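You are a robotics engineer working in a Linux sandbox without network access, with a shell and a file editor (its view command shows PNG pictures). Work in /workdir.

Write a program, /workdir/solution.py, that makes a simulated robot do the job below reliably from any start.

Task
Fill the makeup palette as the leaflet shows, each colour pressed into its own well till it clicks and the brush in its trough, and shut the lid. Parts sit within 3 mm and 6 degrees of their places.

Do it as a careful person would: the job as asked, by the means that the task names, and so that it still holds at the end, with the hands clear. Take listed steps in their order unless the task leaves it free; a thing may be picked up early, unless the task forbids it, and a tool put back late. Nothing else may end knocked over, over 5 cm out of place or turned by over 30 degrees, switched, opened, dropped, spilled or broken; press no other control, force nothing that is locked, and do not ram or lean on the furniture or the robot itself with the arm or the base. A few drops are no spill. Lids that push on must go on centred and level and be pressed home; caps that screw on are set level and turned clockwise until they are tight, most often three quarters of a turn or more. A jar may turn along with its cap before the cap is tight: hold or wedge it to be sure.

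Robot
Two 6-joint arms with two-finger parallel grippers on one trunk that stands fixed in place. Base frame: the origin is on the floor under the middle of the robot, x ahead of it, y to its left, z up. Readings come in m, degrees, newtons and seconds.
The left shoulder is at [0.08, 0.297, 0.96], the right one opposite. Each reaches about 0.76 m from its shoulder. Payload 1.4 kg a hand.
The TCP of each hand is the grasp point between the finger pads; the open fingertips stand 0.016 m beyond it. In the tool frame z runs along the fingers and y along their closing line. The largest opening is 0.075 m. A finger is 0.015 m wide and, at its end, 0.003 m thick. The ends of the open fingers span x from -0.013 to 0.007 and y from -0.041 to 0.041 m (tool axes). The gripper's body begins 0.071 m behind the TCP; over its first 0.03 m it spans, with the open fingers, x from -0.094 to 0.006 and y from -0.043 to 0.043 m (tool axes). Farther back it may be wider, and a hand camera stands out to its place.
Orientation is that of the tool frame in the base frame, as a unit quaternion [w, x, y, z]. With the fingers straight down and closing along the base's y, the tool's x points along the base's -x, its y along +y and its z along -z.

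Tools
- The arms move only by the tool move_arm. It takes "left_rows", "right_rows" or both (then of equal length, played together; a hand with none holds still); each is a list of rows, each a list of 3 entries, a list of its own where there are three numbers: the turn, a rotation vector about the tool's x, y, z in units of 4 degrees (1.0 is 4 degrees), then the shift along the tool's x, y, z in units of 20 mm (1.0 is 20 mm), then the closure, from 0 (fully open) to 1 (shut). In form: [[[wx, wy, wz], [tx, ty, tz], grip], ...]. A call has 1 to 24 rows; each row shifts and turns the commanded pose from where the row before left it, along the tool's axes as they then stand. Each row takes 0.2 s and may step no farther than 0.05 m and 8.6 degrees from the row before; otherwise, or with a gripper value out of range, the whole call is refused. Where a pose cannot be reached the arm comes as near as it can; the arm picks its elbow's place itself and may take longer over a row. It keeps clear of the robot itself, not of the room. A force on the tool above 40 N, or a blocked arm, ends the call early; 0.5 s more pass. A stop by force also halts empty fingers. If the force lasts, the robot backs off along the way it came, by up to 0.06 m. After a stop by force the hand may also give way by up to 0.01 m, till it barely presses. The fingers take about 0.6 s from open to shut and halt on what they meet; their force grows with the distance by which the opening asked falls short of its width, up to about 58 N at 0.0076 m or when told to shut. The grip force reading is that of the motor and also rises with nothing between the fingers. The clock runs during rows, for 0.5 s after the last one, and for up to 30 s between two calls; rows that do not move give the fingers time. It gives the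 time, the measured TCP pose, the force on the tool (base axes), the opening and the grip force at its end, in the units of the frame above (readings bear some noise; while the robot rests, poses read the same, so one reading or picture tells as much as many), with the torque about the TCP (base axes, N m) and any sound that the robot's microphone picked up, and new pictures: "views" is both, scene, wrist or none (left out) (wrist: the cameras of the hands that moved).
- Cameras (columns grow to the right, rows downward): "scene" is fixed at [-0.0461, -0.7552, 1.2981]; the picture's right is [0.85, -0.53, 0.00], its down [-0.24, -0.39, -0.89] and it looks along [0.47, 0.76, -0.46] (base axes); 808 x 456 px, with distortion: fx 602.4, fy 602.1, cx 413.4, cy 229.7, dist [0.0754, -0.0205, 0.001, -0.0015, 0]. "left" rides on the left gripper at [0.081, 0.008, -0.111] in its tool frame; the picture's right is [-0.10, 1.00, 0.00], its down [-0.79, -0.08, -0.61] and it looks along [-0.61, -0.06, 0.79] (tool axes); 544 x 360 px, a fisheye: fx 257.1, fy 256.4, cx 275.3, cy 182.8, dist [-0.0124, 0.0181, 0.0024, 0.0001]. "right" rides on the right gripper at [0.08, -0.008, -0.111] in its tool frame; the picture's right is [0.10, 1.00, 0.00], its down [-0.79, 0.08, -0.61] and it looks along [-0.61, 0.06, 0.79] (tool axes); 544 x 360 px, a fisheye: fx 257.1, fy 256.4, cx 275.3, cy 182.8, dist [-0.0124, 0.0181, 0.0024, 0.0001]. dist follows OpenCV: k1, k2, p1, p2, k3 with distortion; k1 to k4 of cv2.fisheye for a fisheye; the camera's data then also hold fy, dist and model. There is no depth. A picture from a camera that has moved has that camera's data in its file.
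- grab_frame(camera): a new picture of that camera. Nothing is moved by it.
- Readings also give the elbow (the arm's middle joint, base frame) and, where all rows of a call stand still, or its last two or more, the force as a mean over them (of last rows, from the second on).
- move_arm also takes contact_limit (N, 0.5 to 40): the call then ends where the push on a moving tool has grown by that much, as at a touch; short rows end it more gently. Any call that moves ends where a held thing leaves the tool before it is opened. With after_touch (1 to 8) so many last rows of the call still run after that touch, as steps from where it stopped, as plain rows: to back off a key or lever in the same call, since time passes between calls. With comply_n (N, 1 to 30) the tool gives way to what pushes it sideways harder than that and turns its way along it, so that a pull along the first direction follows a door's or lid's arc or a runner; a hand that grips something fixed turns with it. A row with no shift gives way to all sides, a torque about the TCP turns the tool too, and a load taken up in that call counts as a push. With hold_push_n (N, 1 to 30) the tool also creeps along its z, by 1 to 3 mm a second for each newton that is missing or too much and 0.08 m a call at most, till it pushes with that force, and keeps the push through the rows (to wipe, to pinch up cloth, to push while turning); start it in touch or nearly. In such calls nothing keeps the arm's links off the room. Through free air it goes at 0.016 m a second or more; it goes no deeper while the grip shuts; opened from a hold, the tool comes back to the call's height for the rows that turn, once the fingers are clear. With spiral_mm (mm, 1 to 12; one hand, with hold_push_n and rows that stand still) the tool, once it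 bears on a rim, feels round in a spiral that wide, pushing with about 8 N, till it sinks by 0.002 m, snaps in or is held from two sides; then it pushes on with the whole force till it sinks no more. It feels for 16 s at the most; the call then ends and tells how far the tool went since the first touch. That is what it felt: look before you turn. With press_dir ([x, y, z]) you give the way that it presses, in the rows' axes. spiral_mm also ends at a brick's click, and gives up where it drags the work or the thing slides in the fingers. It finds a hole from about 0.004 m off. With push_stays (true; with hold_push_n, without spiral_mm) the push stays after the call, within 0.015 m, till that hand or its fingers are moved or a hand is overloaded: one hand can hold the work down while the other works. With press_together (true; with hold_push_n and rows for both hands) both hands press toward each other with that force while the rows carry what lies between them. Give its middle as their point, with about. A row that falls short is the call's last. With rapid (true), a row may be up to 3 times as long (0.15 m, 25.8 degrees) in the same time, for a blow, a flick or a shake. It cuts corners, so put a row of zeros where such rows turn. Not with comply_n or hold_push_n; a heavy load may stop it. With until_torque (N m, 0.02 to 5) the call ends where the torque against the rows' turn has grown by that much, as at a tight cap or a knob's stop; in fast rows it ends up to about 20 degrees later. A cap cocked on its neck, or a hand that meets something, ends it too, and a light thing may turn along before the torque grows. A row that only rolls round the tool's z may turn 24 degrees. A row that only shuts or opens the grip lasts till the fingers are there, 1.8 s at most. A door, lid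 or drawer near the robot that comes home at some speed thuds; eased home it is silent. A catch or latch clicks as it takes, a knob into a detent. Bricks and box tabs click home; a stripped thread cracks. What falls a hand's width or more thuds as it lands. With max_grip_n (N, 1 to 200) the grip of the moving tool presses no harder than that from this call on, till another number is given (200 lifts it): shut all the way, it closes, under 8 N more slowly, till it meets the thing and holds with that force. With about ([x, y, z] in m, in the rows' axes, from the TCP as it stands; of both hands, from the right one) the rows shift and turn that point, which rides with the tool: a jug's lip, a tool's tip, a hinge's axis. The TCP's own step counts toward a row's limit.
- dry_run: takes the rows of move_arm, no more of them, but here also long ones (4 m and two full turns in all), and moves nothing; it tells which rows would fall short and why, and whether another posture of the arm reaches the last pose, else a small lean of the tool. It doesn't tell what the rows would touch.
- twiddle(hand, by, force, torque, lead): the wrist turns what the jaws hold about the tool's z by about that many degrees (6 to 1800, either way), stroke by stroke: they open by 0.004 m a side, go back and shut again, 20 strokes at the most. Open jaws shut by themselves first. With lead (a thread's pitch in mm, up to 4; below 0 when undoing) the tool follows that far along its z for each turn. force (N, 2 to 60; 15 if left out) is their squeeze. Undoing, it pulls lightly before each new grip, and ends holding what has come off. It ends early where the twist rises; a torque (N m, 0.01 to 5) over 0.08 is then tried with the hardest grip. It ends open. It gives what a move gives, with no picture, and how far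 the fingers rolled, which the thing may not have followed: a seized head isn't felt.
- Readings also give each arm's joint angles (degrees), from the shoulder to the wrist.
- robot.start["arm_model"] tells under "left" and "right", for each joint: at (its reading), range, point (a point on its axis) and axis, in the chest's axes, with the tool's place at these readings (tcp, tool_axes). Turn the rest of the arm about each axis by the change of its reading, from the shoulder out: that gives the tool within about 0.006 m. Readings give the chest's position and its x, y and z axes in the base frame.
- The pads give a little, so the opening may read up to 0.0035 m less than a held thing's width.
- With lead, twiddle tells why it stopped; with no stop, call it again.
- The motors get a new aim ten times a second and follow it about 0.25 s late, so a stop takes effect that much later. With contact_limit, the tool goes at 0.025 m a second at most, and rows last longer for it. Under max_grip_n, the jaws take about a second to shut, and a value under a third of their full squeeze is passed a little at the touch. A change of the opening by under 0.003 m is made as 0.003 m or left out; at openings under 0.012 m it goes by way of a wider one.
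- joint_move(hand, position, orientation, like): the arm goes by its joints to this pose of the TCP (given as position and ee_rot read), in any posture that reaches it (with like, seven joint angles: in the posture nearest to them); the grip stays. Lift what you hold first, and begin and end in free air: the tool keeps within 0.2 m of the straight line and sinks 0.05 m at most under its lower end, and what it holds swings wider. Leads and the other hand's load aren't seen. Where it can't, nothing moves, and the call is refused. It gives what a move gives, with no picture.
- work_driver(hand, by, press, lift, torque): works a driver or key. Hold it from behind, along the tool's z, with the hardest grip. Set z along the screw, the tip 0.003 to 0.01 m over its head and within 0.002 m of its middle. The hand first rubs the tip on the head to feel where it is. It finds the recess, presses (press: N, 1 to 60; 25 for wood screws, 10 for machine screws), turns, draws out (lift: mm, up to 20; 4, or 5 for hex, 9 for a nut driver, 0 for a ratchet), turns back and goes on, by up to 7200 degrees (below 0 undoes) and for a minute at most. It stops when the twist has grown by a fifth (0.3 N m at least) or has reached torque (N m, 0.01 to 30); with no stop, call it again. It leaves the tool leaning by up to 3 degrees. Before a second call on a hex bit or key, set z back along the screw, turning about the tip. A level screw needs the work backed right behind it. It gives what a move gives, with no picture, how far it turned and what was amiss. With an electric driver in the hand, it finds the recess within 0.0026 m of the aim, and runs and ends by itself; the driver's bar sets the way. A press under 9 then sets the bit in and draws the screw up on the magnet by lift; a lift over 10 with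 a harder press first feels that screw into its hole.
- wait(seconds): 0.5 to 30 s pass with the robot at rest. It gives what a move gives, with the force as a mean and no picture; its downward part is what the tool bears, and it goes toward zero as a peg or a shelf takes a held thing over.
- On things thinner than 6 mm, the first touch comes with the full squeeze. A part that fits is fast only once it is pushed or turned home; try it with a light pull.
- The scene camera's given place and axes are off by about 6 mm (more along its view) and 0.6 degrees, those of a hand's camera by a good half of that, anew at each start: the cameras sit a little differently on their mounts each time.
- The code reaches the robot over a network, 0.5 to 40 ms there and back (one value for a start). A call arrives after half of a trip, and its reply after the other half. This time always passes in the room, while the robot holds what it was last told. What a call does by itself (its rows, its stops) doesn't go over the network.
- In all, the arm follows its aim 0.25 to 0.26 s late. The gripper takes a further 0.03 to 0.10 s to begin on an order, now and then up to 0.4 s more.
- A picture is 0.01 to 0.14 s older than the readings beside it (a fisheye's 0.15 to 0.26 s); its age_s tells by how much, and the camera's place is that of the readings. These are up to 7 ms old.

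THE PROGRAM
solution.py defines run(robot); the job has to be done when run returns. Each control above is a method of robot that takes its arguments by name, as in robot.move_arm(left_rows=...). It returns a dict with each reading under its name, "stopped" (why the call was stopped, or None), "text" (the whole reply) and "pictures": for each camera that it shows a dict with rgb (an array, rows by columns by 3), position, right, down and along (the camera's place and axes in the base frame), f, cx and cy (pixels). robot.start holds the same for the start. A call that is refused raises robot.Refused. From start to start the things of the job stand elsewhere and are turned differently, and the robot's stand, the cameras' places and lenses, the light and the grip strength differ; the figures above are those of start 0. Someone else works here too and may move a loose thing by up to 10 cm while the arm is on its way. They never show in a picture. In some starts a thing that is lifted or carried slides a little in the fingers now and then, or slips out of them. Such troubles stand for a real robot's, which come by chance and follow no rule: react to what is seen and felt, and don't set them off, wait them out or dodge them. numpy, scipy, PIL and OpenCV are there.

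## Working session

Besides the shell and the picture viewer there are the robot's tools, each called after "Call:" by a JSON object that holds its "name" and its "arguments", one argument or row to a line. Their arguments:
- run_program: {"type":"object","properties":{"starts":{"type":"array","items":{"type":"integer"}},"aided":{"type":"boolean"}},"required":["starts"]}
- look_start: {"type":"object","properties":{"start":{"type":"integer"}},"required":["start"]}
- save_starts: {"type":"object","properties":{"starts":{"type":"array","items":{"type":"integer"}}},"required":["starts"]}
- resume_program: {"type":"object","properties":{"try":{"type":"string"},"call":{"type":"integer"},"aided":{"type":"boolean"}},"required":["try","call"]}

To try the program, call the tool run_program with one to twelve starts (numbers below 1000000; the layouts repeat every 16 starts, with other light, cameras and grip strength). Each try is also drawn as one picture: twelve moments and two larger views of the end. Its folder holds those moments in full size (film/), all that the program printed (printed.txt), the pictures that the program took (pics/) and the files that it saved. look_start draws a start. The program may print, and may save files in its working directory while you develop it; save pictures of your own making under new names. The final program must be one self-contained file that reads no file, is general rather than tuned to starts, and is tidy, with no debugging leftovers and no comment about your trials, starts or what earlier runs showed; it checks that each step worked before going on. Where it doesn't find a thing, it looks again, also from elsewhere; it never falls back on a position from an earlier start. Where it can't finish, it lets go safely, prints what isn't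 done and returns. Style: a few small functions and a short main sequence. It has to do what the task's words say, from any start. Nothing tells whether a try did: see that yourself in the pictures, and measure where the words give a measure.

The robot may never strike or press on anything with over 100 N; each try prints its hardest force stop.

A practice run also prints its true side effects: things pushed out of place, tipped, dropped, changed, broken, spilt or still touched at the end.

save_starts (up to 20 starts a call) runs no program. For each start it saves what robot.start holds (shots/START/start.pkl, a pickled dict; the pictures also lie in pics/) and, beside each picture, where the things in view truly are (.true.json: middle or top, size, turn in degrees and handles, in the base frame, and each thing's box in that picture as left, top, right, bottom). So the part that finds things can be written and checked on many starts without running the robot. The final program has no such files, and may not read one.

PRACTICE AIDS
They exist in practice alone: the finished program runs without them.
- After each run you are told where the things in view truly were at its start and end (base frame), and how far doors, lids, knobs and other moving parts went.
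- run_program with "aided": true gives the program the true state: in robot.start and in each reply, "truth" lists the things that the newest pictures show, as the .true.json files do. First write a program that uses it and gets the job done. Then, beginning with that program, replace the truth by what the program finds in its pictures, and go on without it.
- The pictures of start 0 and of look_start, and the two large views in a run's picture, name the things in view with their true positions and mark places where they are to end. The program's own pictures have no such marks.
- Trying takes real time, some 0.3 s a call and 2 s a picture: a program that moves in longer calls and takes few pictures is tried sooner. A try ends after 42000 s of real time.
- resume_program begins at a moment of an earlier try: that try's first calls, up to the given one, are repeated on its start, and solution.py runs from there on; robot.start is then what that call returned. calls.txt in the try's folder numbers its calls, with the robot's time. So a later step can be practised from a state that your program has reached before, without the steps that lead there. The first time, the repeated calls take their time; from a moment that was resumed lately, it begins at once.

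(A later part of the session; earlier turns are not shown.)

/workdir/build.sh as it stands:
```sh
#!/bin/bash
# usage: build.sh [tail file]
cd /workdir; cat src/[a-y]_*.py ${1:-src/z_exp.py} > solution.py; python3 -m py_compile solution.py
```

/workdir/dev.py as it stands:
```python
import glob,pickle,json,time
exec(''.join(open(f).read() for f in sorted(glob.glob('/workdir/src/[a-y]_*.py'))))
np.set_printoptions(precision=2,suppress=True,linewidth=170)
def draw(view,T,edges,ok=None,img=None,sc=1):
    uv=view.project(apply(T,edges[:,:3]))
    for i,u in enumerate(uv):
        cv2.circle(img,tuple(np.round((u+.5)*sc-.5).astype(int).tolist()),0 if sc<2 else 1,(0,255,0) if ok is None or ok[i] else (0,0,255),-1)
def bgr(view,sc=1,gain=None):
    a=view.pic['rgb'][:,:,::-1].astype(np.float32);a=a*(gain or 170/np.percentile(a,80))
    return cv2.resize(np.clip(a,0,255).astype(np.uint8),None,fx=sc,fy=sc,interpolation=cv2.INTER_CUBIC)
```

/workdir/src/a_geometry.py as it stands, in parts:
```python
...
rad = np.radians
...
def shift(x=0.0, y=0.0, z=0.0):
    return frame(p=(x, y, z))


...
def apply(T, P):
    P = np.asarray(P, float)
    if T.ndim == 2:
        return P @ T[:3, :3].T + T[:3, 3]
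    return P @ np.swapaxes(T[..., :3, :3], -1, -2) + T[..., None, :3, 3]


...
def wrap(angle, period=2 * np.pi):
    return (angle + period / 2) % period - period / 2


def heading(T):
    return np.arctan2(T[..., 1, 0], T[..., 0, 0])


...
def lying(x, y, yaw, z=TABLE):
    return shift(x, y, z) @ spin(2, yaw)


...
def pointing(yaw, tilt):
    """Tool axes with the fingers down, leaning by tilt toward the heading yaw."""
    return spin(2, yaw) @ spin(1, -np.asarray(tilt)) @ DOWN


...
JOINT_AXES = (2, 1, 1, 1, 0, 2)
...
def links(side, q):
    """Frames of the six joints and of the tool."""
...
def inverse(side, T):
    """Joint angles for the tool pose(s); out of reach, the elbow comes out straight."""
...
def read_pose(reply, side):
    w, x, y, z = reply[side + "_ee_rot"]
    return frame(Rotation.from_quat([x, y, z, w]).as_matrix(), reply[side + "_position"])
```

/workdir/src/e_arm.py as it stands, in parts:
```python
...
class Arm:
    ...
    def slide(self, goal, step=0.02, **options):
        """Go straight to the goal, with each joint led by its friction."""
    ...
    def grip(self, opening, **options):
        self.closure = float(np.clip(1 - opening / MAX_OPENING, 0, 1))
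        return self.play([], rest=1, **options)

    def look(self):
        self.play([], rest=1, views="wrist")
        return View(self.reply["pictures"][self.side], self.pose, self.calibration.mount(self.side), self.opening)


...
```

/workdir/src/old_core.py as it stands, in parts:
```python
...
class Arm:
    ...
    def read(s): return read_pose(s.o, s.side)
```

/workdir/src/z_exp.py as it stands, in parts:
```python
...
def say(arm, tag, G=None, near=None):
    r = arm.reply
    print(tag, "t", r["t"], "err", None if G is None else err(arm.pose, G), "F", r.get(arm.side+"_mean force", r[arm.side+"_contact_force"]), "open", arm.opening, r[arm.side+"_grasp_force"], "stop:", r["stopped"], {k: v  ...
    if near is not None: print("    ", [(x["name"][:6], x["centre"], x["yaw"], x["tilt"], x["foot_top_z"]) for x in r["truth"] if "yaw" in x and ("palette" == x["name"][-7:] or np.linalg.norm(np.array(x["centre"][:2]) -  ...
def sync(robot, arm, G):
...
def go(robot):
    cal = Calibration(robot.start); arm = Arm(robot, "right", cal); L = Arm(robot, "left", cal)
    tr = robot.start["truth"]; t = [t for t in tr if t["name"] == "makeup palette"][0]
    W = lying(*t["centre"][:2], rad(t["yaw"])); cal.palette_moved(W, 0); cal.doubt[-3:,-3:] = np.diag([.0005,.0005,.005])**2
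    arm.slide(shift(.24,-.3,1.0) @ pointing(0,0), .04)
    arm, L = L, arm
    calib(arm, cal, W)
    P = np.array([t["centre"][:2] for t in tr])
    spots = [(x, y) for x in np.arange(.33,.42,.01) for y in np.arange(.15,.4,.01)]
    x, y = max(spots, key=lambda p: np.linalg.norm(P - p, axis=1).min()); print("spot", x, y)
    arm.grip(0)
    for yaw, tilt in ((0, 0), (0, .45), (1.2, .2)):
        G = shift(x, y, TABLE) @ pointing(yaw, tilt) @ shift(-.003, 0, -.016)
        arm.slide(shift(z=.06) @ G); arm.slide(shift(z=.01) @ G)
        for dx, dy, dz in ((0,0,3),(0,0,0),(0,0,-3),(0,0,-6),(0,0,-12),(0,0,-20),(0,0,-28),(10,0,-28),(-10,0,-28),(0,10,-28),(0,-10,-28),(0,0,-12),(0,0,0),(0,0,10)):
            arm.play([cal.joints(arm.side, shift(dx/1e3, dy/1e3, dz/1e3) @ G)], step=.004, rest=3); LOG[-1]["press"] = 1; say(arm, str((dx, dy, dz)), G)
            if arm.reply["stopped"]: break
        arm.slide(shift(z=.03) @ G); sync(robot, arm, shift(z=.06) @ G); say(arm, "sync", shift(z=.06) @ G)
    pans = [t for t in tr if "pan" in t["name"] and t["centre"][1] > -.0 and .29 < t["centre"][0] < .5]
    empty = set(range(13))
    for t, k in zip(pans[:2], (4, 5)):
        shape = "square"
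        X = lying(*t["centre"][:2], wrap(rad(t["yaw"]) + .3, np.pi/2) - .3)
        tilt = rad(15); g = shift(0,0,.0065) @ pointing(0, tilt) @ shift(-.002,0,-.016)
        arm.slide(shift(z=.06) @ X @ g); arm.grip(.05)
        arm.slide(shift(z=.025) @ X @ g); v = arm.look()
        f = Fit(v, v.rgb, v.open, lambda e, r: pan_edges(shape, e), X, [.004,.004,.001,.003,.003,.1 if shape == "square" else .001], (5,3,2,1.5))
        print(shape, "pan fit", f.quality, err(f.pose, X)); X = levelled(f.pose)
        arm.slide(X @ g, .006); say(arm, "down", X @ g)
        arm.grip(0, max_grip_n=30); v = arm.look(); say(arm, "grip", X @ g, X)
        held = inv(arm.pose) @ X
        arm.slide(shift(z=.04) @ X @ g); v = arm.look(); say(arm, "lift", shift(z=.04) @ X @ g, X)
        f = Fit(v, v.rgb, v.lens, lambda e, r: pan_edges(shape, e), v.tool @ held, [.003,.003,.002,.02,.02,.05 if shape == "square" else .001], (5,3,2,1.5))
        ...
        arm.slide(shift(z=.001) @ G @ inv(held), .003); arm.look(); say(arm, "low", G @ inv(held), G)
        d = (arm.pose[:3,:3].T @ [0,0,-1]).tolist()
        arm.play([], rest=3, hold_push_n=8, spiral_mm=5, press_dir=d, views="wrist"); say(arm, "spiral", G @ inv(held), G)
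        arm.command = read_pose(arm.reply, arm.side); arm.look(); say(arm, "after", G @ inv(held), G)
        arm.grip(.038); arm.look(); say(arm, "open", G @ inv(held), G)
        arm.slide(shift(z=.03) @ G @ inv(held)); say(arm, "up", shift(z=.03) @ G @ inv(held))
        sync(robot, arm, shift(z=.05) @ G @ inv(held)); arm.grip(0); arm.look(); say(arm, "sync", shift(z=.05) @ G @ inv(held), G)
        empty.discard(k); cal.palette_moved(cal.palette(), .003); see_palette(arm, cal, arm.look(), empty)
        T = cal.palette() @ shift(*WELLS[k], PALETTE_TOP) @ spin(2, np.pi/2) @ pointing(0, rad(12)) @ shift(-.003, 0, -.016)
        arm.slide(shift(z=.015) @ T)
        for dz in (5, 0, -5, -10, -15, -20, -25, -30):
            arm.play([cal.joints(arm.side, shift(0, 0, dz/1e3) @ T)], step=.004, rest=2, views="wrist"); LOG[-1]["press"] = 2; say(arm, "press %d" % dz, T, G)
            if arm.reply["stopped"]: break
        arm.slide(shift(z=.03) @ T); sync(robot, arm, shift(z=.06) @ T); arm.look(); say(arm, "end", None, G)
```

```bash
cd /workdir
cat > t1.py <<'E'
from dev import *
def jac(side,q):
    *J,T=links(side,q)
    ax=np.array([F[:3,a] for F,a in zip(J,JOINT_AXES)]);p=np.array([F[:3,3] for F in J])
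    return np.cross(ax,apply(T,(.003,0,.016))-p).T
D=pickle.load(open('runs/008_start16/log.pkl','rb'))
X=[];Y=[]
for l in D['log']:
    s=l['side'];o=l['o']
    if o['stopped']: print(o['stopped'])
    if 'press' not in l or o['stopped']: continue
    q=inverse(s,read_pose(o,s));d=inverse(s,l['cmd'])-q
    F=np.array(o[s+'_mean force'])
    if F[2]<4: continue
    X.append(d);Y.append(-jac(s,q).T@F)
X=np.array(X);Y=np.array(Y)
for j in range(6):
    p=np.polyfit(X[:,j],Y[:,j],1);print(j,p,np.corrcoef(X[:,j],Y[:,j])[0,1].round(2),np.degrees([X[:,j].min(),X[:,j].max()]))
print(np.c_[np.degrees(X),Y][[0,2,4,5,6,7,8,12,13,17,18,19,20,21,-1,-7]])
E
python3 t1.py; ls runs/008_start16/pics/*.png | awk -F/ '{printf "%s ",$NF}'
```

```text
stopped in row 2 (left hand): the force on the tool passed its limit at 48 N (the readings are from after the stop); the commanded pose is now the measured one
0 [59.16  0.  ] 0.89 [-1.05  0.85]
1 [65.01  0.38] 0.94 [0.79 5.1 ]
2 [75.37 -0.26] 0.76 [0.21 2.56]
3 [17.31  0.3 ] 0.75 [-7.84 -0.69]
4 [15.48  0.05] 0.74 [-1.08  2.89]
5 [9.71 0.05] 0.79 [-1.    2.24]
[[ 0.24  0.91  0.34 -1.28 -0.05 -0.28 -0.02  1.26  0.51 -0.29 -0.02  0.  ]
 [ 0.15  3.43  0.56 -4.02 -0.05 -0.31 -0.01  2.99  0.05 -1.7  -0.02 -0.01]
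 [ 0.16  4.02  1.01 -7.59 -0.09 -0.32  0.09  4.25  0.11 -2.47  0.03 -0.03]
 [ 0.1   4.03  2.56 -6.05 -0.04 -0.26  0.26  6.22  4.06 -0.11  0.14 -0.04]
 [ 0.85  4.35  1.27 -6.29  1.54 -1.    0.77  4.49  0.71 -2.03  0.56 -0.17]
 [-0.65  4.26  1.44 -6.43 -1.08  0.59 -0.83  4.9   1.32 -1.74 -0.63  0.15]
 [ 0.52  1.51  1.12 -3.23 -0.74 -0.8   0.34  2.91  2.26  0.24  0.19 -0.05]
 [ 0.02  5.09  0.58 -5.82 -0.29 -0.09  0.01  6.69  0.9  -0.57 -0.07  0.01]
 [ 0.1   0.79  0.71 -0.98  0.07 -0.12  0.26  1.53  0.96  0.05  0.23 -0.03]
 [-0.28  5.03  1.29 -7.84  0.74  1.04 -0.13  6.04  0.89 -2.22  0.18  0.38]
 [-0.14  4.85  2.38 -5.43  0.76  0.87 -0.02  6.94  3.71 -0.18  0.28  0.04]
 [ 0.11  4.97  1.43 -6.17  2.89  0.34  0.28  5.97  1.27 -1.73  0.63  0.24]
 [-1.05  5.1   1.62 -6.13 -0.46  2.24 -1.31  6.53  1.99 -1.45 -0.7   0.35]
 [ 0.11  1.81  1.36 -2.92  0.01  0.42  0.25  2.95  1.85  0.08  0.26 -0.03]
 [ 0.01  3.94  1.56 -4.71 -0.03 -0.04  0.24  5.3   1.66 -1.09  0.12  0.09]
 [ 0.13  4.28  1.29 -4.78  0.04  0.2   0.27  4.79  0.53 -1.88  0.13  0.12]]
000_left.png 000_right.png 000_scene.png 004_left.png 006_left.png 009_left.png 011_left.png 014_left.png 080_left.png 083_left.png 086_left.png 089_left.png 092_left.png 093_left.png 095_left.png 097_left.png 101_left.png 102_left.png 105_left.png 106_left.png 107_left.png 108_left.png 109_left.png 111_left.png 112_left.png 113_left.png 116_left.png 121_left.png 124_left.png 126_left.png 130_left.png 132_left.png 133_left.png 135_left.png 137_left.png 141_left.png 142_left.png 144_left.png 146_left.png 147_left.png 148_left.png 149_left.png 150_left.png 151_left.png 152_left.png 156_left.png 
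```

```bash
cd /workdir && python3 - <<'E'
import cv2,numpy as np
ims=[]
for n in ('080','086','089','093','097','102','132','156'):
    a=cv2.imread(f'runs/008_start16/pics/{n}_left.png')[::-1,::-1]
    a=a[100:260,170:370].astype(np.float32)
    a=255*(a/255*1.5).clip(0,1)**.7
    a=cv2.resize(a.astype(np.uint8),None,fx=2,fy=2,interpolation=cv2.INTER_CUBIC);cv2.putText(a,n,(3,14),0,.5,(0,255,255));ims.append(a)
cv2.imwrite('v/a.png',np.vstack([np.hstack(ims[:4]),np.hstack(ims[4:])]))
E
```

```text
(no output)
```

View /workdir/v/a.png

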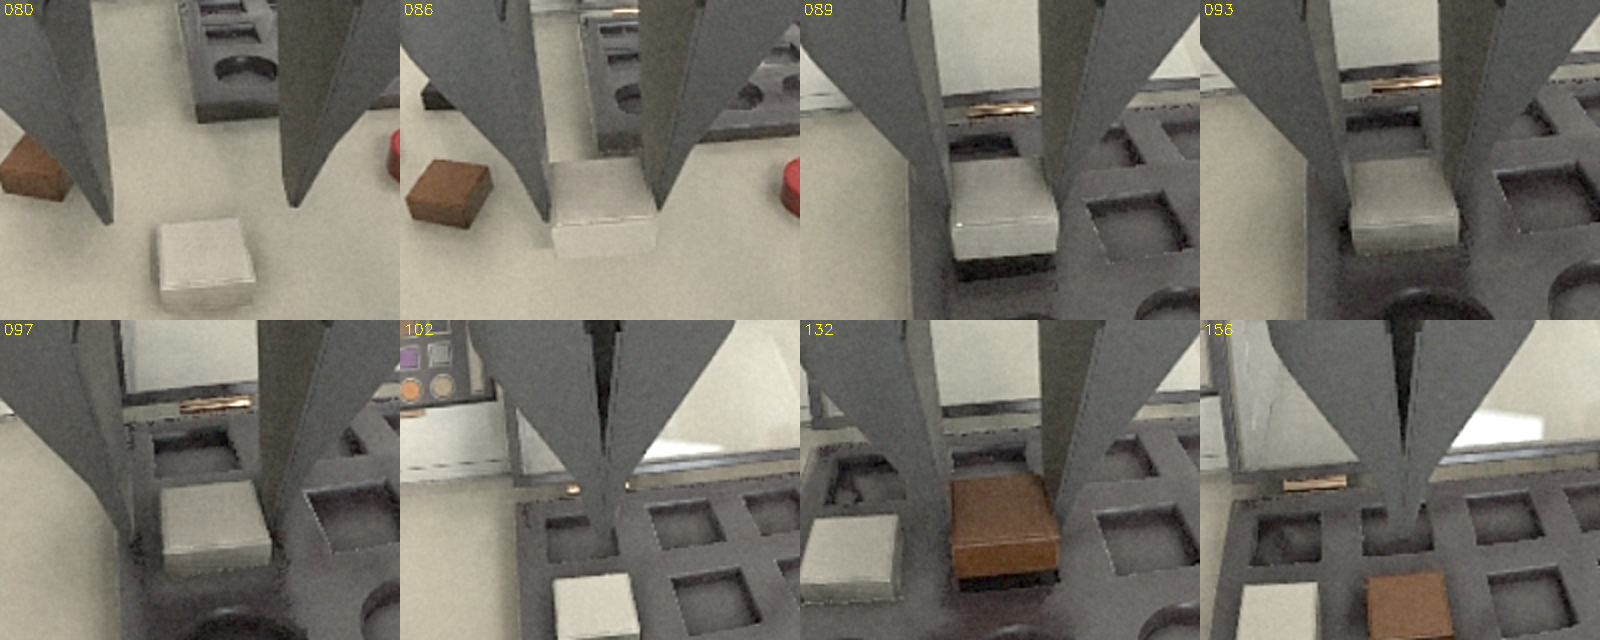

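```bash
cd /workdir && grep -n ' 150.7 s' runs/008_start16/calls.txt; cp src/z_exp.py src/zz_exp8.txt; cat > src/z_probe.py <<'E'
def run(robot):
    r = robot.start
    R = read_pose(r, "left")[:3,:3]
    for i in range(12):
        d = R.T @ np.array([0.002, -0.001, -0.006])
        r = robot.move_arm(left_rows=[[[0,0,0], (d/.02).tolist(), 1]] + [[[0,0,0],[0,0,0],1]]*2, views="wrist")
        print(r["left_position"], r.get("left_mean force"), r["stopped"], {k: v for k, v in r.items() if not k.startswith(("left", "right", "chest", "head")) and k not in ("text","t","stopped","truth","pictures")}, [(x["centre"], x["foot_top_z"]) for x in r["truth"] if "pan" in x["name"] and x["centre"][2] > .748 or x["name"]=="makeup palette"])
        if r["stopped"]: break
E
./build.sh src/z_probe.py
```

```text
91:91 150.7 s move_arm
```

Call:
{"name": "resume_program", "arguments": {
  "try": "008_start16",
  "call": 91,
  "aided": true
}}

```text
start 16: the program ran to its end; ended at 163 s after 11 calls; force stops 2, the hardest at 48 N; side effects: shadow white is still touched; picture: runs/009_start16/film.png
truly, at the start (base frame, m): makeup palette middle [0.466, 0.014, 0.746], turned -89.0 degrees; palette brush middle [0.523, -0.289, 0.746], turned -85.0 degrees; eye shadow pan middle [0.306, 0.136, 0.746], turned 91.0 degrees; eye shadow pan middle [0.356, -0.075, 0.746], turned -134.0 degrees; eye shadow pan middle [0.364, 0.197, 0.746], turned 163.0 degrees; eye shadow pan middle [0.454, 0.21, 0.746], turned 171.0 degrees; eye shadow pan middle [0.332, 0.384, 0.746], turned 87.0 degrees; eye shadow pan middle [0.447, 0.315, 0.746], turned 110.0 degrees; eye shadow pan middle [0.396, 0.249, 0.746], turned -3.0 degrees; eye shadow pan middle [0.478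, 0.415, 0.746], turned 37.0 degrees; blush pan middle [0.401, -0.203, 0.746], turned -2.0 degrees; blush pan middle [0.349, 0.042, 0.746], turned -143.0 degrees; blush pan middle [0.394, -0.29, 0.746], turned -48.0 degrees; blush pan middle [0.569, -0.188, 0.746], turned -78.0 degrees; door lever middle [0.139, 0.622, 1.021], turned to -0.0 degrees (shut 0.0, open 40.0); palette lid middle [0.585, 0.017, 0.814], turned to 118.0 degrees (shut 0.0, open 118.0)
truly, at the end (base frame, m): makeup palette middle [0.467, 0.014, 0.746], turned -89.0 degrees; palette brush middle [0.523, -0.289, 0.746], turned -85.0 degrees; eye shadow pan middle [0.466, 0.106, 0.753], turned 90.0 degrees; eye shadow pan middle [0.356, -0.075, 0.746], turned -134.0 degrees; eye shadow pan middle [0.364, 0.197, 0.746], turned 163.0 degrees; eye shadow pan middle [0.454, 0.21, 0.746], turned 171.0 degrees; eye shadow pan middle [0.332, 0.384, 0.746], turned 87.0 degrees; eye shadow pan middle [0.447, 0.315, 0.746], turned 110.0 degrees; eye shadow pan middle [0.396, 0.249, 0.746], turned -3.0 degrees; eye shadow pan middle [0.478, 0.415, 0.746], turned 37.0 degrees; blush pan middle [0.401, -0.203, 0.746], turned -2.0 degrees; blush pan middle [0.349, 0.042, 0.746], turned -143.0 degrees; blush pan middle [0.394, -0.29, 0.746], turned -48.0 degrees; blush pan middle [0.569, -0.188, 0.746], turned -78.0 degrees; palette lid middle [0.586, 0.017, 0.814], turned to 118.0 degrees (shut 0.0, open 118.0); palette leaflet middle [0.66, 0.339, 0.873], turned -89.0 degrees
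truly, parts that move: door lever turns from 0 (shut) to 40 (open) degrees: -0 at the start, -0 to -0 on the way, -0 at the end; palette lid turns from 0 (shut) to 118 (open) degrees: 118 at the start, 118 to 118 on the way, 118 at the end; door turns from 0 (shut) to 100 (open) degrees: 0 at the start, 0 to 0 on the way, 0 at the end
[0.4689, 0.1014, 0.7749] [-9.03, 4.31, 17.27] None {'stops so far': '1, the hardest at 48 N'} [([0.467, 0.014, 0.746], [0.74, 0.752]), ([0.466, 0.106, 0.753], [0.746, 0.759])]
[0.4691, 0.1011, 0.7744] [-10.37, 4.28, 19.8] None {'stops so far': '1, the hardest at 48 N'} [([0.467, 0.014, 0.746], [0.74, 0.752]), ([0.466, 0.106, 0.753], [0.746, 0.759])]
[0.4693, 0.1011, 0.774] [-10.61, 4.74, 22.69] None {'stops so far': '1, the hardest at 48 N'} [([0.467, 0.014, 0.746], [0.74, 0.752]), ([0.466, 0.106, 0.753], [0.746, 0.759])]
[0.4697, 0.1012, 0.774] [-10.72, 4.73, 25.07] None {'stops so far': '1, the hardest at 48 N'} [([0.467, 0.014, 0.746], [0.74, 0.752]), ([0.466, 0.106, 0.753], [0.746, 0.759])]
[0.4699, 0.1011, 0.7737] [-11.7, 4.84, 27.16] None {'stops so far': '1, the hardest at 48 N'} [([0.467, 0.014, 0.746], [0.74, 0.752]), ([0.466, 0.106, 0.753], [0.746, 0.759])]
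[0.4701, 0.101, 0.7735] [-11.39, 5.13, 29.09] None {'stops so far': '1, the hardest at 48 N'} [([0.467, 0.014, 0.746], [0.74, 0.752]), ([0.466, 0.106, 0.753], [0.746, 0.759])]
[0.4703, 0.1008, 0.7726] [-11.72, 5.11, 31.66] None {'stops so far': '1, the hardest at 48 N'} [([0.467, 0.014, 0.746], [0.74, 0.752]), ([0.466, 0.106, 0.753], [0.746, 0.759])]
[0.4695, 0.1014, 0.7698] [-11.96, 4.96, 32.27] None {'stops so far': '1, the hardest at 48 N'} [([0.467, 0.014, 0.746], [0.74, 0.752]), ([0.466, 0.106, 0.753], [0.746, 0.759])]
[0.4693, 0.1013, 0.7683] [-12.75, 5.33, 34.19] None {'stops so far': '1, the hardest at 48 N'} [([0.467, 0.014, 0.746], [0.74, 0.752]), ([0.466, 0.106, 0.753], [0.746, 0.759])]
[0.4695, 0.1011, 0.7681] [-13.06, 5.52, 35.65] None {'stops so far': '1, the hardest at 48 N'} [([0.467, 0.014, 0.746], [0.74, 0.752]), ([0.466, 0.106, 0.753], [0.746, 0.759])]
[0.4615, 0.1044, 0.7765] None stopped in row 2 (left hand): the force on the tool passed its limit at 40 N (the readings are from after the stop); the commanded pose is now the measured one {'stops so far': '2, the hardest at 48 N', 'stopped in row 2 (left hand)': 'the force on the tool passed its limit at 40 N (the readings are from after the stop); the commanded pose is now the measured one'} [([0.467, 0.014, 0.746], [0.74, 0.752]), ([0.466, 0.106, 0.752], [0.746, 0.759])]
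```

```bash
cd /workdir && python3 - <<'E'
import pickle,re
D=pickle.load(open('runs/008_start16/log.pkl','rb'))
keys={}
for l in D['log']:
    t=l['o']['text']
    for line in t.split('\n'):
        keys.setdefault(re.sub(r'[-\d.]+','#',line)[:90],[]).append(l['o']['t'])
for k,v in keys.items(): print(len(v),v[0],k)
print([x for x in D['log'][-1]['o']['truth'] if 'pan' in x['name']][:2])
E
ls runs/009_start16 runs/009_start16/film; cat shots/0/pics/*scene.true.json | head -c 900
```

```text
129 2.0 t: #
129 2.0 left_position: [#, #, #]
129 2.0 left_ee_rot: [#, #, #, #]
129 2.0 left_contact_force: [#, #, #]
129 2.0 left_torque: [#, #, #]
129 2.0 left_opening: #
129 2.0 left_grasp_force: #
129 2.0 left_joint angles: [#, #, #, #, #, #, #]
129 2.0 left_elbow: [#, #, #]
129 2.0 right_position: [#, #, #]
129 2.0 right_ee_rot: [#, #, #, #]
129 2.0 right_contact_force: [#, #, #]
129 2.0 right_torque: [#, #, #]
129 2.0 right_opening: #
129 2.0 right_grasp_force: #
129 2.0 right_joint angles: [#, #, #, #, #, #, #]
129 2.0 right_elbow: [#, #, #]
1 2.0 right joints allow a turn about the tool's z of: [#, #]
129 2.0 chest position: [#, #, #]
129 2.0 chest axes: [[#, #, #], [#, #, #], [#, #, #]]
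121 5.7 left joints allow a turn about the tool's z of: [#, #]
86 6.5 left_mean force: [#, #, #]
86 6.5 right_mean force: [#, #, #]
91 63.8 stops so far: #, the hardest at # N
1 63.8 stopped in row # (left hand): the force on the tool passed its limit at # N (the readings 
2 131.3 the left tool went since the first touch: [#, #, #]
[{'name': 'eye shadow pan', 'centre': [0.466, 0.106, 0.752], 'size': [0.028, 0.028, 0.013], 'yaw': 89.0, 'tilt': 0, 'foot_top_z': [0.746, 0.759]}, {'name': 'eye shadow pan', 'centre': [0.356, -0.075, 0.746], 'size': [0.028, 0.028, 0.013], 'yaw': -134.0, 'tilt': 0, 'foot_top_z': [0.74, 0.753]}]
runs/009_start16:
calls.txt
film
film.png
pics
printed.txt
solution.py

runs/009_start16/film:
00_0s.png
01_13s.png
02_25s.png
03_42s.png
04_54s.png
05_65s.png
06_77s.png
07_88s.png
08_100s.png
09_131s.png
10_147s.png
11_163s.png
{"time_s": 0.0, "things": [{"name": "makeup palette", "centre": [0.466, 0.014, 0.746], "size": [0.24, 0.144, 0.012], "yaw": -89.0, "tilt": 0, "foot_top_z": [0.74, 0.752], "box": [364, 228, 500, 313]}, {"name": "palette brush", "centre": [0.523, -0.289, 0.746], "size": [0.11, 0.013, 0.013], "yaw": -85.0, "tilt": 0, "foot_top_z": [0.74, 0.753], "box": [549, 324, 615, 369]}, {"name": "eye shadow pan", "centre": [0.306, 0.136, 0.746], "size": [0.028, 0.028, 0.013], "yaw": 91.0, "tilt": 0, "foot_top_z": [0.74, 0.753], "box": [311, 253, 332, 269]}, {"name": "eye shadow pan", "centre": [0.356, -0.075, 0.746], "size": [0.028, 0.028, 0.013], "yaw": -134.0, "tilt": 0, "foot_top_z": [0.74, 0.753], "box": [395, 300, 416, 319]}, {"name": "eye shadow pan", "centre": [0.364, 0.197, 0.746], "size": [0.028, 0.028, 0.013], "yaw": 163.0, "tilt": 0, "foot_top_z": [0.74, 0.753], "box": [327, 233, 344, 247]},
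```

```bash
cd /workdir && python3 - <<'E'
s=open('src/z_exp.py').read()
a=s.index('    P = np.array([t["centre"]');b=s.index('    pans = [t for')
s=s[:a]+s[b:]
s=s.replace('zip(pans[:2], (4, 5))','zip(pans[:2], (0, 2))').replace('tilt = rad(15)','tilt = rad(22)').replace('pointing(0, rad(12))','pointing(0, rad(22))')
s=s.replace('for dz in (5, 0, -5, -10, -15, -20, -25, -30):','for dz in (5, -5, -15, -25, -35, -45, -55, -65):').replace('''            if arm.reply["stopped"]: break
        arm.slide(shift(z=.03) @ T)''','''            if arm.reply["stopped"] or arm.reply["left_contact_force"][2] > 27: break
        arm.slide(shift(z=.03) @ T)''')
s=s.replace('''print("    ", [(x["name"][:6], x["centre"], x["yaw"], x["tilt"], x["foot_top_z"]) for x in r["truth"] if "yaw" in x and ("palette" == x["name"][-7:] or np.linalg.norm(np.array(x["centre"][:2]) - near[:2,3]) < .02)])''','''print("    ", *[(x["centre"], x["yaw"], x["tilt"], x["foot_top_z"][0]) for x in r["truth"] if "yaw" in x and (np.linalg.norm(np.array(x["centre"][:2]) - near[:2,3]) < .02)])''')
s=s.replace('"stop:", r["stopped"], {','{').replace('''"pictures")})''','''"pictures")} or "", end="" if near is not None else "\\n")''').replace('"open", arm.opening, r[arm.side+"_grasp_force"], ','')
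open('src/z_exp.py','w').write(s)
E
./build.sh
```

```text
(no output)
```

Call:
{"name": "run_program", "arguments": {
  "starts": [16],
  "aided": true
}}

```text
start 16: the program ran to its end; ended at 148 s after 81 calls; force stops 0; side effects: none; picture: runs/010_start16/film.png
truly, at the start (base frame, m): makeup palette middle [0.466, 0.014, 0.746], turned -89.0 degrees; palette brush middle [0.523, -0.289, 0.746], turned -85.0 degrees; eye shadow pan middle [0.306, 0.136, 0.746], turned 91.0 degrees; eye shadow pan middle [0.356, -0.075, 0.746], turned -134.0 degrees; eye shadow pan middle [0.364, 0.197, 0.746], turned 163.0 degrees; eye shadow pan middle [0.454, 0.21, 0.746], turned 171.0 degrees; eye shadow pan middle [0.332, 0.384, 0.746], turned 87.0 degrees; eye shadow pan middle [0.447, 0.315, 0.746], turned 110.0 degrees; eye shadow pan middle [0.396, 0.249, 0.746], turned -3.0 degrees; eye shadow pan middle [0.478, 0.415, 0.746], turned 37.0 degrees; blush pan middle [0.401, -0.203, 0.746], turned -2.0 degrees; blush pan middle [0.349, 0.042, 0.746], turned -143.0 degrees; blush pan middle [0.394, -0.29, 0.746], turned -48.0 degrees; blush pan middle [0.569, -0.188, 0.746], turned -78.0 degrees; door lever middle [0.139, 0.622, 1.021], turned to -0.0 degrees (shut 0.0, open 40.0); palette lid middle [0.585, 0.017, 0.814], turned to 118.0 degrees (shut 0.0, open 118.0)
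truly, at the end (base frame, m): makeup palette middle [0.453, 0.029, 0.746], turned -88.0 degrees; palette brush middle [0.523, -0.289, 0.746], turned -85.0 degrees; eye shadow pan middle [0.306, 0.136, 0.746], turned 91.0 degrees; eye shadow pan middle [0.356, -0.075, 0.746], turned -134.0 degrees; eye shadow pan middle [0.29, 0.253, 0.747], turned 163.0 degrees; eye shadow pan middle [0.454, 0.21, 0.746], turned 171.0 degrees; eye shadow pan middle [0.332, 0.384, 0.746], turned 87.0 degrees; eye shadow pan middle [0.447, 0.315, 0.746], turned 110.0 degrees; eye shadow pan middle [0.396, 0.249, 0.746], turned -3.0 degrees; eye shadow pan middle [0.478, 0.415, 0.746], turned 37.0 degrees; blush pan middle [0.401, -0.203, 0.746], turned -2.0 degrees; blush pan middle [0.349, 0.042, 0.746], turned -143.0 degrees; blush pan middle [0.394, -0.29, 0.746], turned -48.0 degrees; blush pan middle [0.569, -0.188, 0.746], turned -78.0 degrees; palette lid middle [0.567, 0.034, 0.818], turned to 113.5 degrees (shut 0.0, open 118.0); palette leaflet middle [0.66, 0.339, 0.873], turned -89.0 degrees
truly, parts that move: door lever turns from 0 (shut) to 40 (open) degrees: -0 at the start, -0 to -0 on the way, -0 at the end; palette lid turns from 0 (shut) to 118 (open) degrees: 118 at the start, 108.6 to 118 on the way, 113.5 at the end; door turns from 0 (shut) to 100 (open) degrees: 0 at the start, 0 to 0 on the way, 0 at the end
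```

```bash
cd /workdir && grep -v '^ *$' runs/010_start16/printed.txt | tail -n +6 | cut -c1-250
```

```text
square pan fit 0.8571428571428571 [-3.  -0.6 -1.  -0.   0.  -1.1]
down t 25.2 err [ 1.9  1.3 23.7  0.1  0.2  1.4] F [1.0, -0.5, 0.9] {'left hand out of reach, approached as far as the arm can': "row 1 (row 1: the arm would meet the robot's body; short by 0.009 m and 1.0 degrees)"}
grip t 28.7 err [ 0.   2.5 21.5  0.5  0.5  1.3] F [-0.19, 0.43, 1.4]      ([0.306, 0.136, 0.746], 91.0, 0, 0.74)
lift t 30.4 err [ 5.   0.2 26.1 -0.1 -0.4  1.2] F [0.71, -0.46, -1.37]      ([0.306, 0.136, 0.746], 91.0, 0, 0.74)
 held fit 0.21428571428571427 [-0.5 -0.1 -2.2  0.5  0.4 -2.1] in tool [13.44 -3.14 43.85] base [308.16 132.43 782.5 ]
hover t 34.7 err [ 2.3  5.3 26.1  0.3 -0.1  1.5] F [-0.06, -0.47, 1.8]     
well [508.33 106.73 752.  ]
 palette q 0.98 n 241 surprise 14.9 [ 2.1  2.3 -0.5  0.1 -0.1  0.5]
low t 38.4 err [ 3.7  3.7 30.4  0.  -0.3  1.2] F [-0.09, -0.72, 1.51]     
spiral t 60.0 err [  0.9  -0.7 -33.5   0.7  -1.3   0.8] F [-3.2, 0.58, 8.32] {'the left tool went since the first touch': [-0.0002, -0.0002, 0.0]}    
after t 60.7 err [  1.3  -0.3 -33.5   0.7  -1.3   0.9] F [2.58, -0.44, 9.91]     
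open t 67.0 err [  2.3  -7.1 -32.7  -0.7  -2.2   0.3] F [0.53, -0.09, 8.65]     
up t 68.4 err [-24.3   8.3 -44.6   2.4   4.9   0. ] F [-0.6, -1.2, -7.2] 
sync t 71.5 err [-4.3  1.6 -7.5  1.2  1.  -0.1] F [0.24, -0.34, -0.99]     
 palette q 0.30 n 259 surprise -1.0 [ 1.4  2.1 -2.9  1.  -0.6  1.4]
press 5 t 74.7 err [ 0.9  0.4 11.3  0.2 -0.3  0.1] F [-2.48, 1.14, 1.76]     
press -5 t 76.3 err [ 3.4 -0.6  4.   0.  -0.8  0.2] F [-0.58, 0.31, 2.54]     
press -15 t 77.8 err [ 3.2 -1.5  2.4 -0.1 -0.8  0.1] F [-1.72, 0.89, 6.82]     
press -25 t 79.4 err [ 3.2 -1.3  1.9 -0.1 -0.8  0.1] F [-3.51, 1.53, 10.12]     
press -35 t 81.0 err [ 3.1 -2.3  1.4  0.  -0.8  0.1] F [-6.97, 2.75, 14.4]     
press -45 t 82.5 err [ 3.2 -2.   0.9  0.  -0.9 -0. ] F [-6.15, 2.68, 18.39]     
press -55 t 84.0 err [ 3.1 -2.2  0.1  0.1 -0.7 -0.1] F [-12.47, 4.87, 23.2]     
press -65 t 85.6 err [ 3.2 -2.4 -0.4  0.3 -0.4 -0.3] F [-14.04, 6.11, 27.15]     
end t 88.5 err None F [0.32, -0.12, -2.12]     
square pan fit 0.03571428571428571 [ 1.1 -1.1  0.3  0.  -0.  -4.4]
down t 95.2 err [-0.2 -1.  -0.6  0.  -0.  -0.1] F [0.0, -1.8, 2.0] 
grip t 98.5 err [ 0.5 -1.3 -1.5 -0.1 -0.2 -0.3] F [-0.13, -0.61, 1.58]     
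lift t 100.4 err [-0.9 -1.1  0.8 -0.1 -0.  -0.5] F [-0.12, 0.56, -2.61]     
 held fit 0.18181818181818182 [ 0.4  1.5  0.   0.1 -0.2  3.2] in tool [ 4.44  2.54 20.36] base [364.53 197.39 782.33]
hover t 104.4 err [-3.6  3.1 -3.3  0.5  0.9  0.1] F [-3.26, 2.73, 0.74]     
well [509.95  14.92 752.  ]
 palette q 0.22 n 288 surprise -1.0 [ 0.9  2.9 -3.2  0.8 -0.4  2.7]
low t 106.4 err [ 1.8 -1.3  4.4 -0.7 -0.4 -0. ] F [0.64, -0.51, 1.23]     
spiral t 124.1 err [-0.  -4.4  1.9  0.1 -1.7 -0.2] F [-3.55, 1.36, 10.38] {'the left tool went since the first touch': [0.0001, -0.0004, 0.0]}    
after t 124.9 err [ 0.3 -3.9  1.6  0.1 -1.7 -0.2] F [2.9, -1.34, 10.43]     
open t 126.6 err [ 1.4 -0.2  2.5  1.1 -2.3  0. ] F [0.09, 1.2, 10.38]     
up t 127.5 err [ -3.8   1.1 -26.7   0.1  -0.    0.5] F [-2.9, 2.4, -1.4] 
sync t 131.0 err [-2.6  1.3 -8.8  0.6  0.8  0.1] F [3.05, -1.97, -1.05]     
 palette q 0.26 n 253 surprise -1.0 [ 0.6  2.4 -0.5  1.  -0.7  0.6]
press 5 t 133.9 err [ 2.  -2.7 14.1 -0.3 -0.5 -0.1] F [-1.08, 0.1, 1.96]     
press -5 t 135.4 err [ 2.8 -3.6  4.6 -0.4 -0.8 -0.1] F [0.45, -0.53, 2.29]     
press -15 t 137.0 err [ 2.7 -3.6  4.1 -0.4 -0.8 -0.1] F [1.47, -1.43, 6.31]     
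press -25 t 138.5 err [ 2.4 -3.5  3.4 -0.4 -0.8 -0.1] F [-1.3, 0.28, 9.76]     
press -35 t 140.1 err [ 2.4 -3.5  2.9 -0.4 -0.8 -0.1] F [-5.87, 3.32, 12.21]     
press -45 t 141.6 err [ 2.8 -3.5  2.4 -0.3 -0.8 -0.2] F [-9.23, 5.24, 15.47]     
press -55 t 143.2 err [ 2.6 -3.5  2.  -0.2 -0.8 -0.4] F [-7.01, 3.58, 18.78]     
press -65 t 144.7 err [ 2.3 -3.7  1.4 -0.2 -0.8 -0.6] F [-12.68, 7.57, 22.25]     
end t 147.6 err None F [2.16, -1.84, -1.82]     
```

```bash
cd /workdir
python3 - <<'E'
s=open('src/z_exp.py').read()
s=s.replace('tilt = rad(22)','tilt = rad(15)')
s=s.replace('''arm.slide(shift(z=.06) @ X @ g); arm.grip(.05)''','''arm.slide(shift(z=.08) @ X @ g); arm.grip(.05); arm.look()
        t = min([x for x in arm.reply["truth"] if "pan" in x["name"]], key=lambda x: abs(wrap(rad(x["yaw"] - t["yaw"])))); X = lying(*t["centre"][:2], heading(X))''')
open('src/z_exp.py','w').write(s)
E
./build.sh
```

```text
(no output)
```

Call:
{"name": "run_program", "arguments": {
  "starts": [16],
  "aided": true
}}

```text
start 16: the program ran to its end; ended at 142 s after 83 calls; force stops 0; side effects: none; picture: runs/011_start16/film.png
truly, at the start (base frame, m): makeup palette middle [0.466, 0.014, 0.746], turned -89.0 degrees; palette brush middle [0.523, -0.289, 0.746], turned -85.0 degrees; eye shadow pan middle [0.306, 0.136, 0.746], turned 91.0 degrees; eye shadow pan middle [0.356, -0.075, 0.746], turned -134.0 degrees; eye shadow pan middle [0.364, 0.197, 0.746], turned 163.0 degrees; eye shadow pan middle [0.454, 0.21, 0.746], turned 171.0 degrees; eye shadow pan middle [0.332, 0.384, 0.746], turned 87.0 degrees; eye shadow pan middle [0.447, 0.315, 0.746], turned 110.0 degrees; eye shadow pan middle [0.396, 0.249, 0.746], turned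 -3.0 degrees; eye shadow pan middle [0.478, 0.415, 0.746], turned 37.0 degrees; blush pan middle [0.401, -0.203, 0.746], turned -2.0 degrees; blush pan middle [0.349, 0.042, 0.746], turned -143.0 degrees; blush pan middle [0.394, -0.29, 0.746], turned -48.0 degrees; blush pan middle [0.569, -0.188, 0.746], turned -78.0 degrees; door lever middle [0.139, 0.622, 1.021], turned to -0.0 degrees (shut 0.0, open 40.0); palette lid middle [0.585, 0.017, 0.814], turned to 118.0 degrees (shut 0.0, open 118.0)
truly, at the end (base frame, m): makeup palette middle [0.467, 0.014, 0.746], turned -89.0 degrees; palette brush middle [0.523, -0.289, 0.746], turned -85.0 degrees; eye shadow pan middle [0.51, 0.107, 0.753], turned 91.0 degrees; eye shadow pan middle [0.356, -0.075, 0.746], turned -134.0 degrees; eye shadow pan middle [0.512, 0.015, 0.753], turned -179.0 degrees; eye shadow pan middle [0.454, 0.21, 0.746], turned 171.0 degrees; eye shadow pan middle [0.332, 0.384, 0.746], turned 87.0 degrees; eye shadow pan middle [0.447, 0.315, 0.746], turned 110.0 degrees; eye shadow pan middle [0.396, 0.249, 0.746], turned -3.0 degrees; eye shadow pan middle [0.478, 0.415, 0.746], turned 37.0 degrees; blush pan middle [0.401, -0.203, 0.746], turned -2.0 degrees; blush pan middle [0.349, 0.042, 0.746], turned -143.0 degrees; blush pan middle [0.394, -0.29, 0.746], turned -48.0 degrees; blush pan middle [0.569, -0.188, 0.746], turned -78.0 degrees; palette lid middle [0.586, 0.017, 0.814], turned to 118.0 degrees (shut 0.0, open 118.0); palette leaflet middle [0.66, 0.339, 0.873], turned -89.0 degrees
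truly, parts that move: door lever turns from 0 (shut) to 40 (open) degrees: -0 at the start, -0 to -0 on the way, -0 at the end; palette lid turns from 0 (shut) to 118 (open) degrees: 118 at the start, 118 to 118 on the way, 118 at the end; door turns from 0 (shut) to 100 (open) degrees: 0 at the start, 0 to 0 on the way, 0 at the end
```

```bash
cd /workdir && grep -v '^ *$' runs/011_start16/printed.txt | tail -n +6 | cut -c1-250
```

```text
square pan fit 0.8214285714285714 [-1.7  0.7 -1.9 -0.   0.1 -0.9]
down t 26.8 err [-0.6  1.8  0.1  0.3  0.   0.4] F [0.6, -1.3, 3.0] 
grip t 29.5 err [-2.8  3.6 -1.9  0.5  0.2  0.1] F [-2.25, 0.62, 2.05]      ([0.306, 0.139, 0.747], 90.0, 0, 0.74)
lift t 31.4 err [ 0.1  0.4  1.4 -0.1  0.3  0.2] F [-0.12, 0.11, -3.2]      ([0.309, 0.136, 0.79], 91.0, 0, 0.784)
 held fit 0.7321428571428571 [ 3.   2.1 -3.1 -0.1 -0.5  0.1] in tool [-1.72 -1.77 24.89] base [310.18 135.27 780.22]
hover t 35.2 err [-3.5 -1.2  0.1 -0.1  0.1 -0.3] F [-3.26, 1.24, 0.99]      ([0.503, 0.108, 0.77], 91.0, 1, 0.763)
well [508.47 106.68 752.  ]
 palette q 0.93 n 303 surprise 3.8 [-1.4 -1.1  0.1  0.1  0.1  0.2]
low t 37.2 err [ 0.3  0.4  5.5 -0.4 -0.1 -0.3] F [-1.76, 1.31, 1.48]      ([0.505, 0.108, 0.767], 92.0, 0, 0.76)
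spiral t 55.7 err [ 2.6 -4.5 -6.1  0.  -2.3 -0.3] F [-2.61, 1.45, 10.22] {'the left tool went since the first touch': [-0.0003, -0.0002, 0.0001]}     ([0.509, 0.107, 0.756], 92.0, 1, 0.749)
after t 56.5 err [ 2.5 -3.1 -6.7 -0.1 -2.  -0.1] F [2.87, 1.33, 11.44]      ([0.509, 0.107, 0.756], 92.0, 1, 0.749)
open t 58.2 err [ 3.   1.3 -6.1  0.7 -2.1  0.3] F [2.08, 2.0, 11.15]      ([0.509, 0.107, 0.754], 90.0, 0, 0.747)
up t 59.1 err [-10.3  -1.6 -28.    0.4   1.8   0.2] F [-4.9, 3.5, -1.4] 
sync t 62.6 err [-4.1 -0.7 -8.3  0.2  1.1 -0.2] F [-2.32, 1.22, -1.68]      ([0.51, 0.107, 0.754], 90.0, 0, 0.747)
 palette q 0.95 n 327 surprise 0.1 [ 0.  -0.   0.3  0.1 -0.1 -0. ]
press 5 t 66.1 err [-1.5  1.8 10.8  0.2  0.4  0.2] F [-1.27, 0.81, 2.94]      ([0.51, 0.107, 0.754], 91.0, 0, 0.747)
press -5 t 67.6 err [ 1.7  0.1 10.2 -0.4 -0.4  0.2] F [-2.31, 1.03, 5.3]      ([0.51, 0.107, 0.754], 91.0, 0, 0.747)
press -15 t 69.2 err [ 2.   0.7  9.6 -0.4 -0.5  0.2] F [-2.86, 1.67, 9.47]      ([0.51, 0.107, 0.754], 91.0, 0, 0.747)
press -25 t 70.7 err [ 1.8 -0.2  8.8 -0.4 -0.5  0.2] F [-5.02, 2.34, 13.31]      ([0.51, 0.107, 0.754], 91.0, 0, 0.747)
press -35 t 72.3 err [ 1.7 -0.3  7.3 -0.1 -0.6  0. ] F [-5.09, 2.32, 16.89] {'heard': 'snap'}     ([0.509, 0.107, 0.753], 91.0, 0, 0.746)
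press -45 t 73.8 err [ 1.3 -0.4  6.6  0.1 -0.6 -0.1] F [-11.9, 5.33, 21.89]      ([0.509, 0.107, 0.753], 91.0, 1, 0.746)
press -55 t 75.4 err [ 1.2 -0.9  6.2  0.3 -0.6 -0.3] F [-13.57, 5.88, 26.18]      ([0.51, 0.107, 0.753], 91.0, 1, 0.746)
press -65 t 76.9 err [ 1.8 -0.4  5.5  0.6 -0.4 -0.4] F [-12.98, 5.6, 29.7]      ([0.51, 0.107, 0.753], 91.0, 1, 0.746)
end t 79.9 err None F [1.42, -0.81, -2.12]      ([0.51, 0.107, 0.753], 91.0, 0, 0.746)
square pan fit 0.9285714285714286 [-1.6 -0.7 -2.8  0.   0.  -0.2]
down t 87.4 err [-1.5 -0.1 -0.1  0.4  0.3  0. ] F [0.3, -0.9, 2.1] 
grip t 89.9 err [-1.9  0.1 -0.8  0.4  0.3  0. ] F [0.28, 0.05, 2.91]      ([0.364, 0.197, 0.747], 163.0, 0, 0.74)
lift t 91.8 err [0.3 1.  0.1 0.2 0.2 0.1] F [-0.1, 0.31, -2.96]      ([0.365, 0.197, 0.788], 163.0, 0, 0.781)
 held fit 0.9642857142857143 [ 1.  -0.6 -3.   0.7  0.3  0.1] in tool [ 1.35 -0.31 25.17] base [365.47 196.3  777.93]
hover t 95.8 err [ 0.6  1.8  2.1 -0.4  0.1  0.1] F [-0.14, 0.24, 1.88]      ([0.508, 0.018, 0.769], -179.0, 1, 0.763)
well [509.89  14.29 752.  ]
 palette q 0.89 n 285 surprise 1.6 [ 1.2 -0.7  1.3 -0.  -0.2  0. ]
low t 97.8 err [ 1.7  1.3  4.8 -0.4 -0.1  0. ] F [-4.51, 3.48, 0.89]      ([0.51, 0.016, 0.766], -179.0, 1, 0.759)
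spiral t 116.7 err [ 1.3 -3.8 -7.8  0.1 -1.3 -0.8] F [-2.35, 1.05, 9.82] {'the left tool went since the first touch': [-0.0001, -0.0002, -0.0002]}     ([0.512, 0.015, 0.754], -179.0, 1, 0.747)
after t 117.5 err [ 1.5 -2.7 -8.3  0.1 -1.1 -0.6] F [4.19, -1.9, 11.01]      ([0.512, 0.015, 0.754], -179.0, 1, 0.747)
open t 120.0 err [ 2.7  1.4 -6.7  0.5 -1.1 -0.5] F [0.04, -0.12, -0.28]      ([0.511, 0.015, 0.754], -179.0, 0, 0.747)
up t 121.0 err [ -2.5  -3.5 -35.8  -0.1  -0.3   0.5] F [10.0, -6.0, -1.9] 
sync t 124.8 err [ 0.1  1.2 -6.   0.2  0.4  0.3] F [4.12, -2.97, -0.47]      ([0.511, 0.015, 0.754], -179.0, 0, 0.747)
 palette q 0.97 n 269 surprise 3.2 [ 0.4 -0.1  1.4 -0.1 -0.1 -0. ]
press 5 t 128.2 err [-0.5  1.  10.9  0.4  0.1  0.1] F [-4.93, 3.09, 2.17]      ([0.512, 0.015, 0.754], -179.0, 0, 0.747)
press -5 t 129.8 err [-0.7  0.7 10.5  0.4  0.1  0.1] F [-2.7, 1.75, 4.91]      ([0.512, 0.015, 0.754], -179.0, 0, 0.747)
press -15 t 131.3 err [-0.7  0.9  9.7  0.4  0.1  0.1] F [-2.04, 1.16, 7.78]      ([0.512, 0.015, 0.754], -179.0, 0, 0.747)
press -25 t 132.9 err [-1.2 -0.3  9.   0.4  0.1  0. ] F [-5.51, 3.47, 10.77]      ([0.512, 0.015, 0.754], -179.0, 0, 0.747)
press -35 t 134.4 err [-0.9  0.4  8.6  0.4 -0.  -0.1] F [-3.35, 1.2, 14.32]      ([0.512, 0.015, 0.754], -179.0, 0, 0.747)
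press -45 t 136.0 err [-1.1 -0.   8.   0.4 -0.  -0.3] F [-6.62, 3.9, 17.23]      ([0.512, 0.015, 0.754], -179.0, 0, 0.747)
press -55 t 137.5 err [-0.8  0.8  6.5  0.6  0.1 -0.6] F [-7.86, 4.31, 20.73] {'heard': 'snap'}     ([0.512, 0.015, 0.753], -179.0, 0, 0.746)
press -65 t 139.1 err [-1.2  0.2  6.   0.6 -0.  -0.7] F [-10.21, 5.56, 23.45]      ([0.512, 0.015, 0.753], -179.0, 0, 0.746)
end t 142.2 err None F [-2.22, 1.62, -1.88]      ([0.512, 0.015, 0.753], -179.0, 0, 0.746)
```

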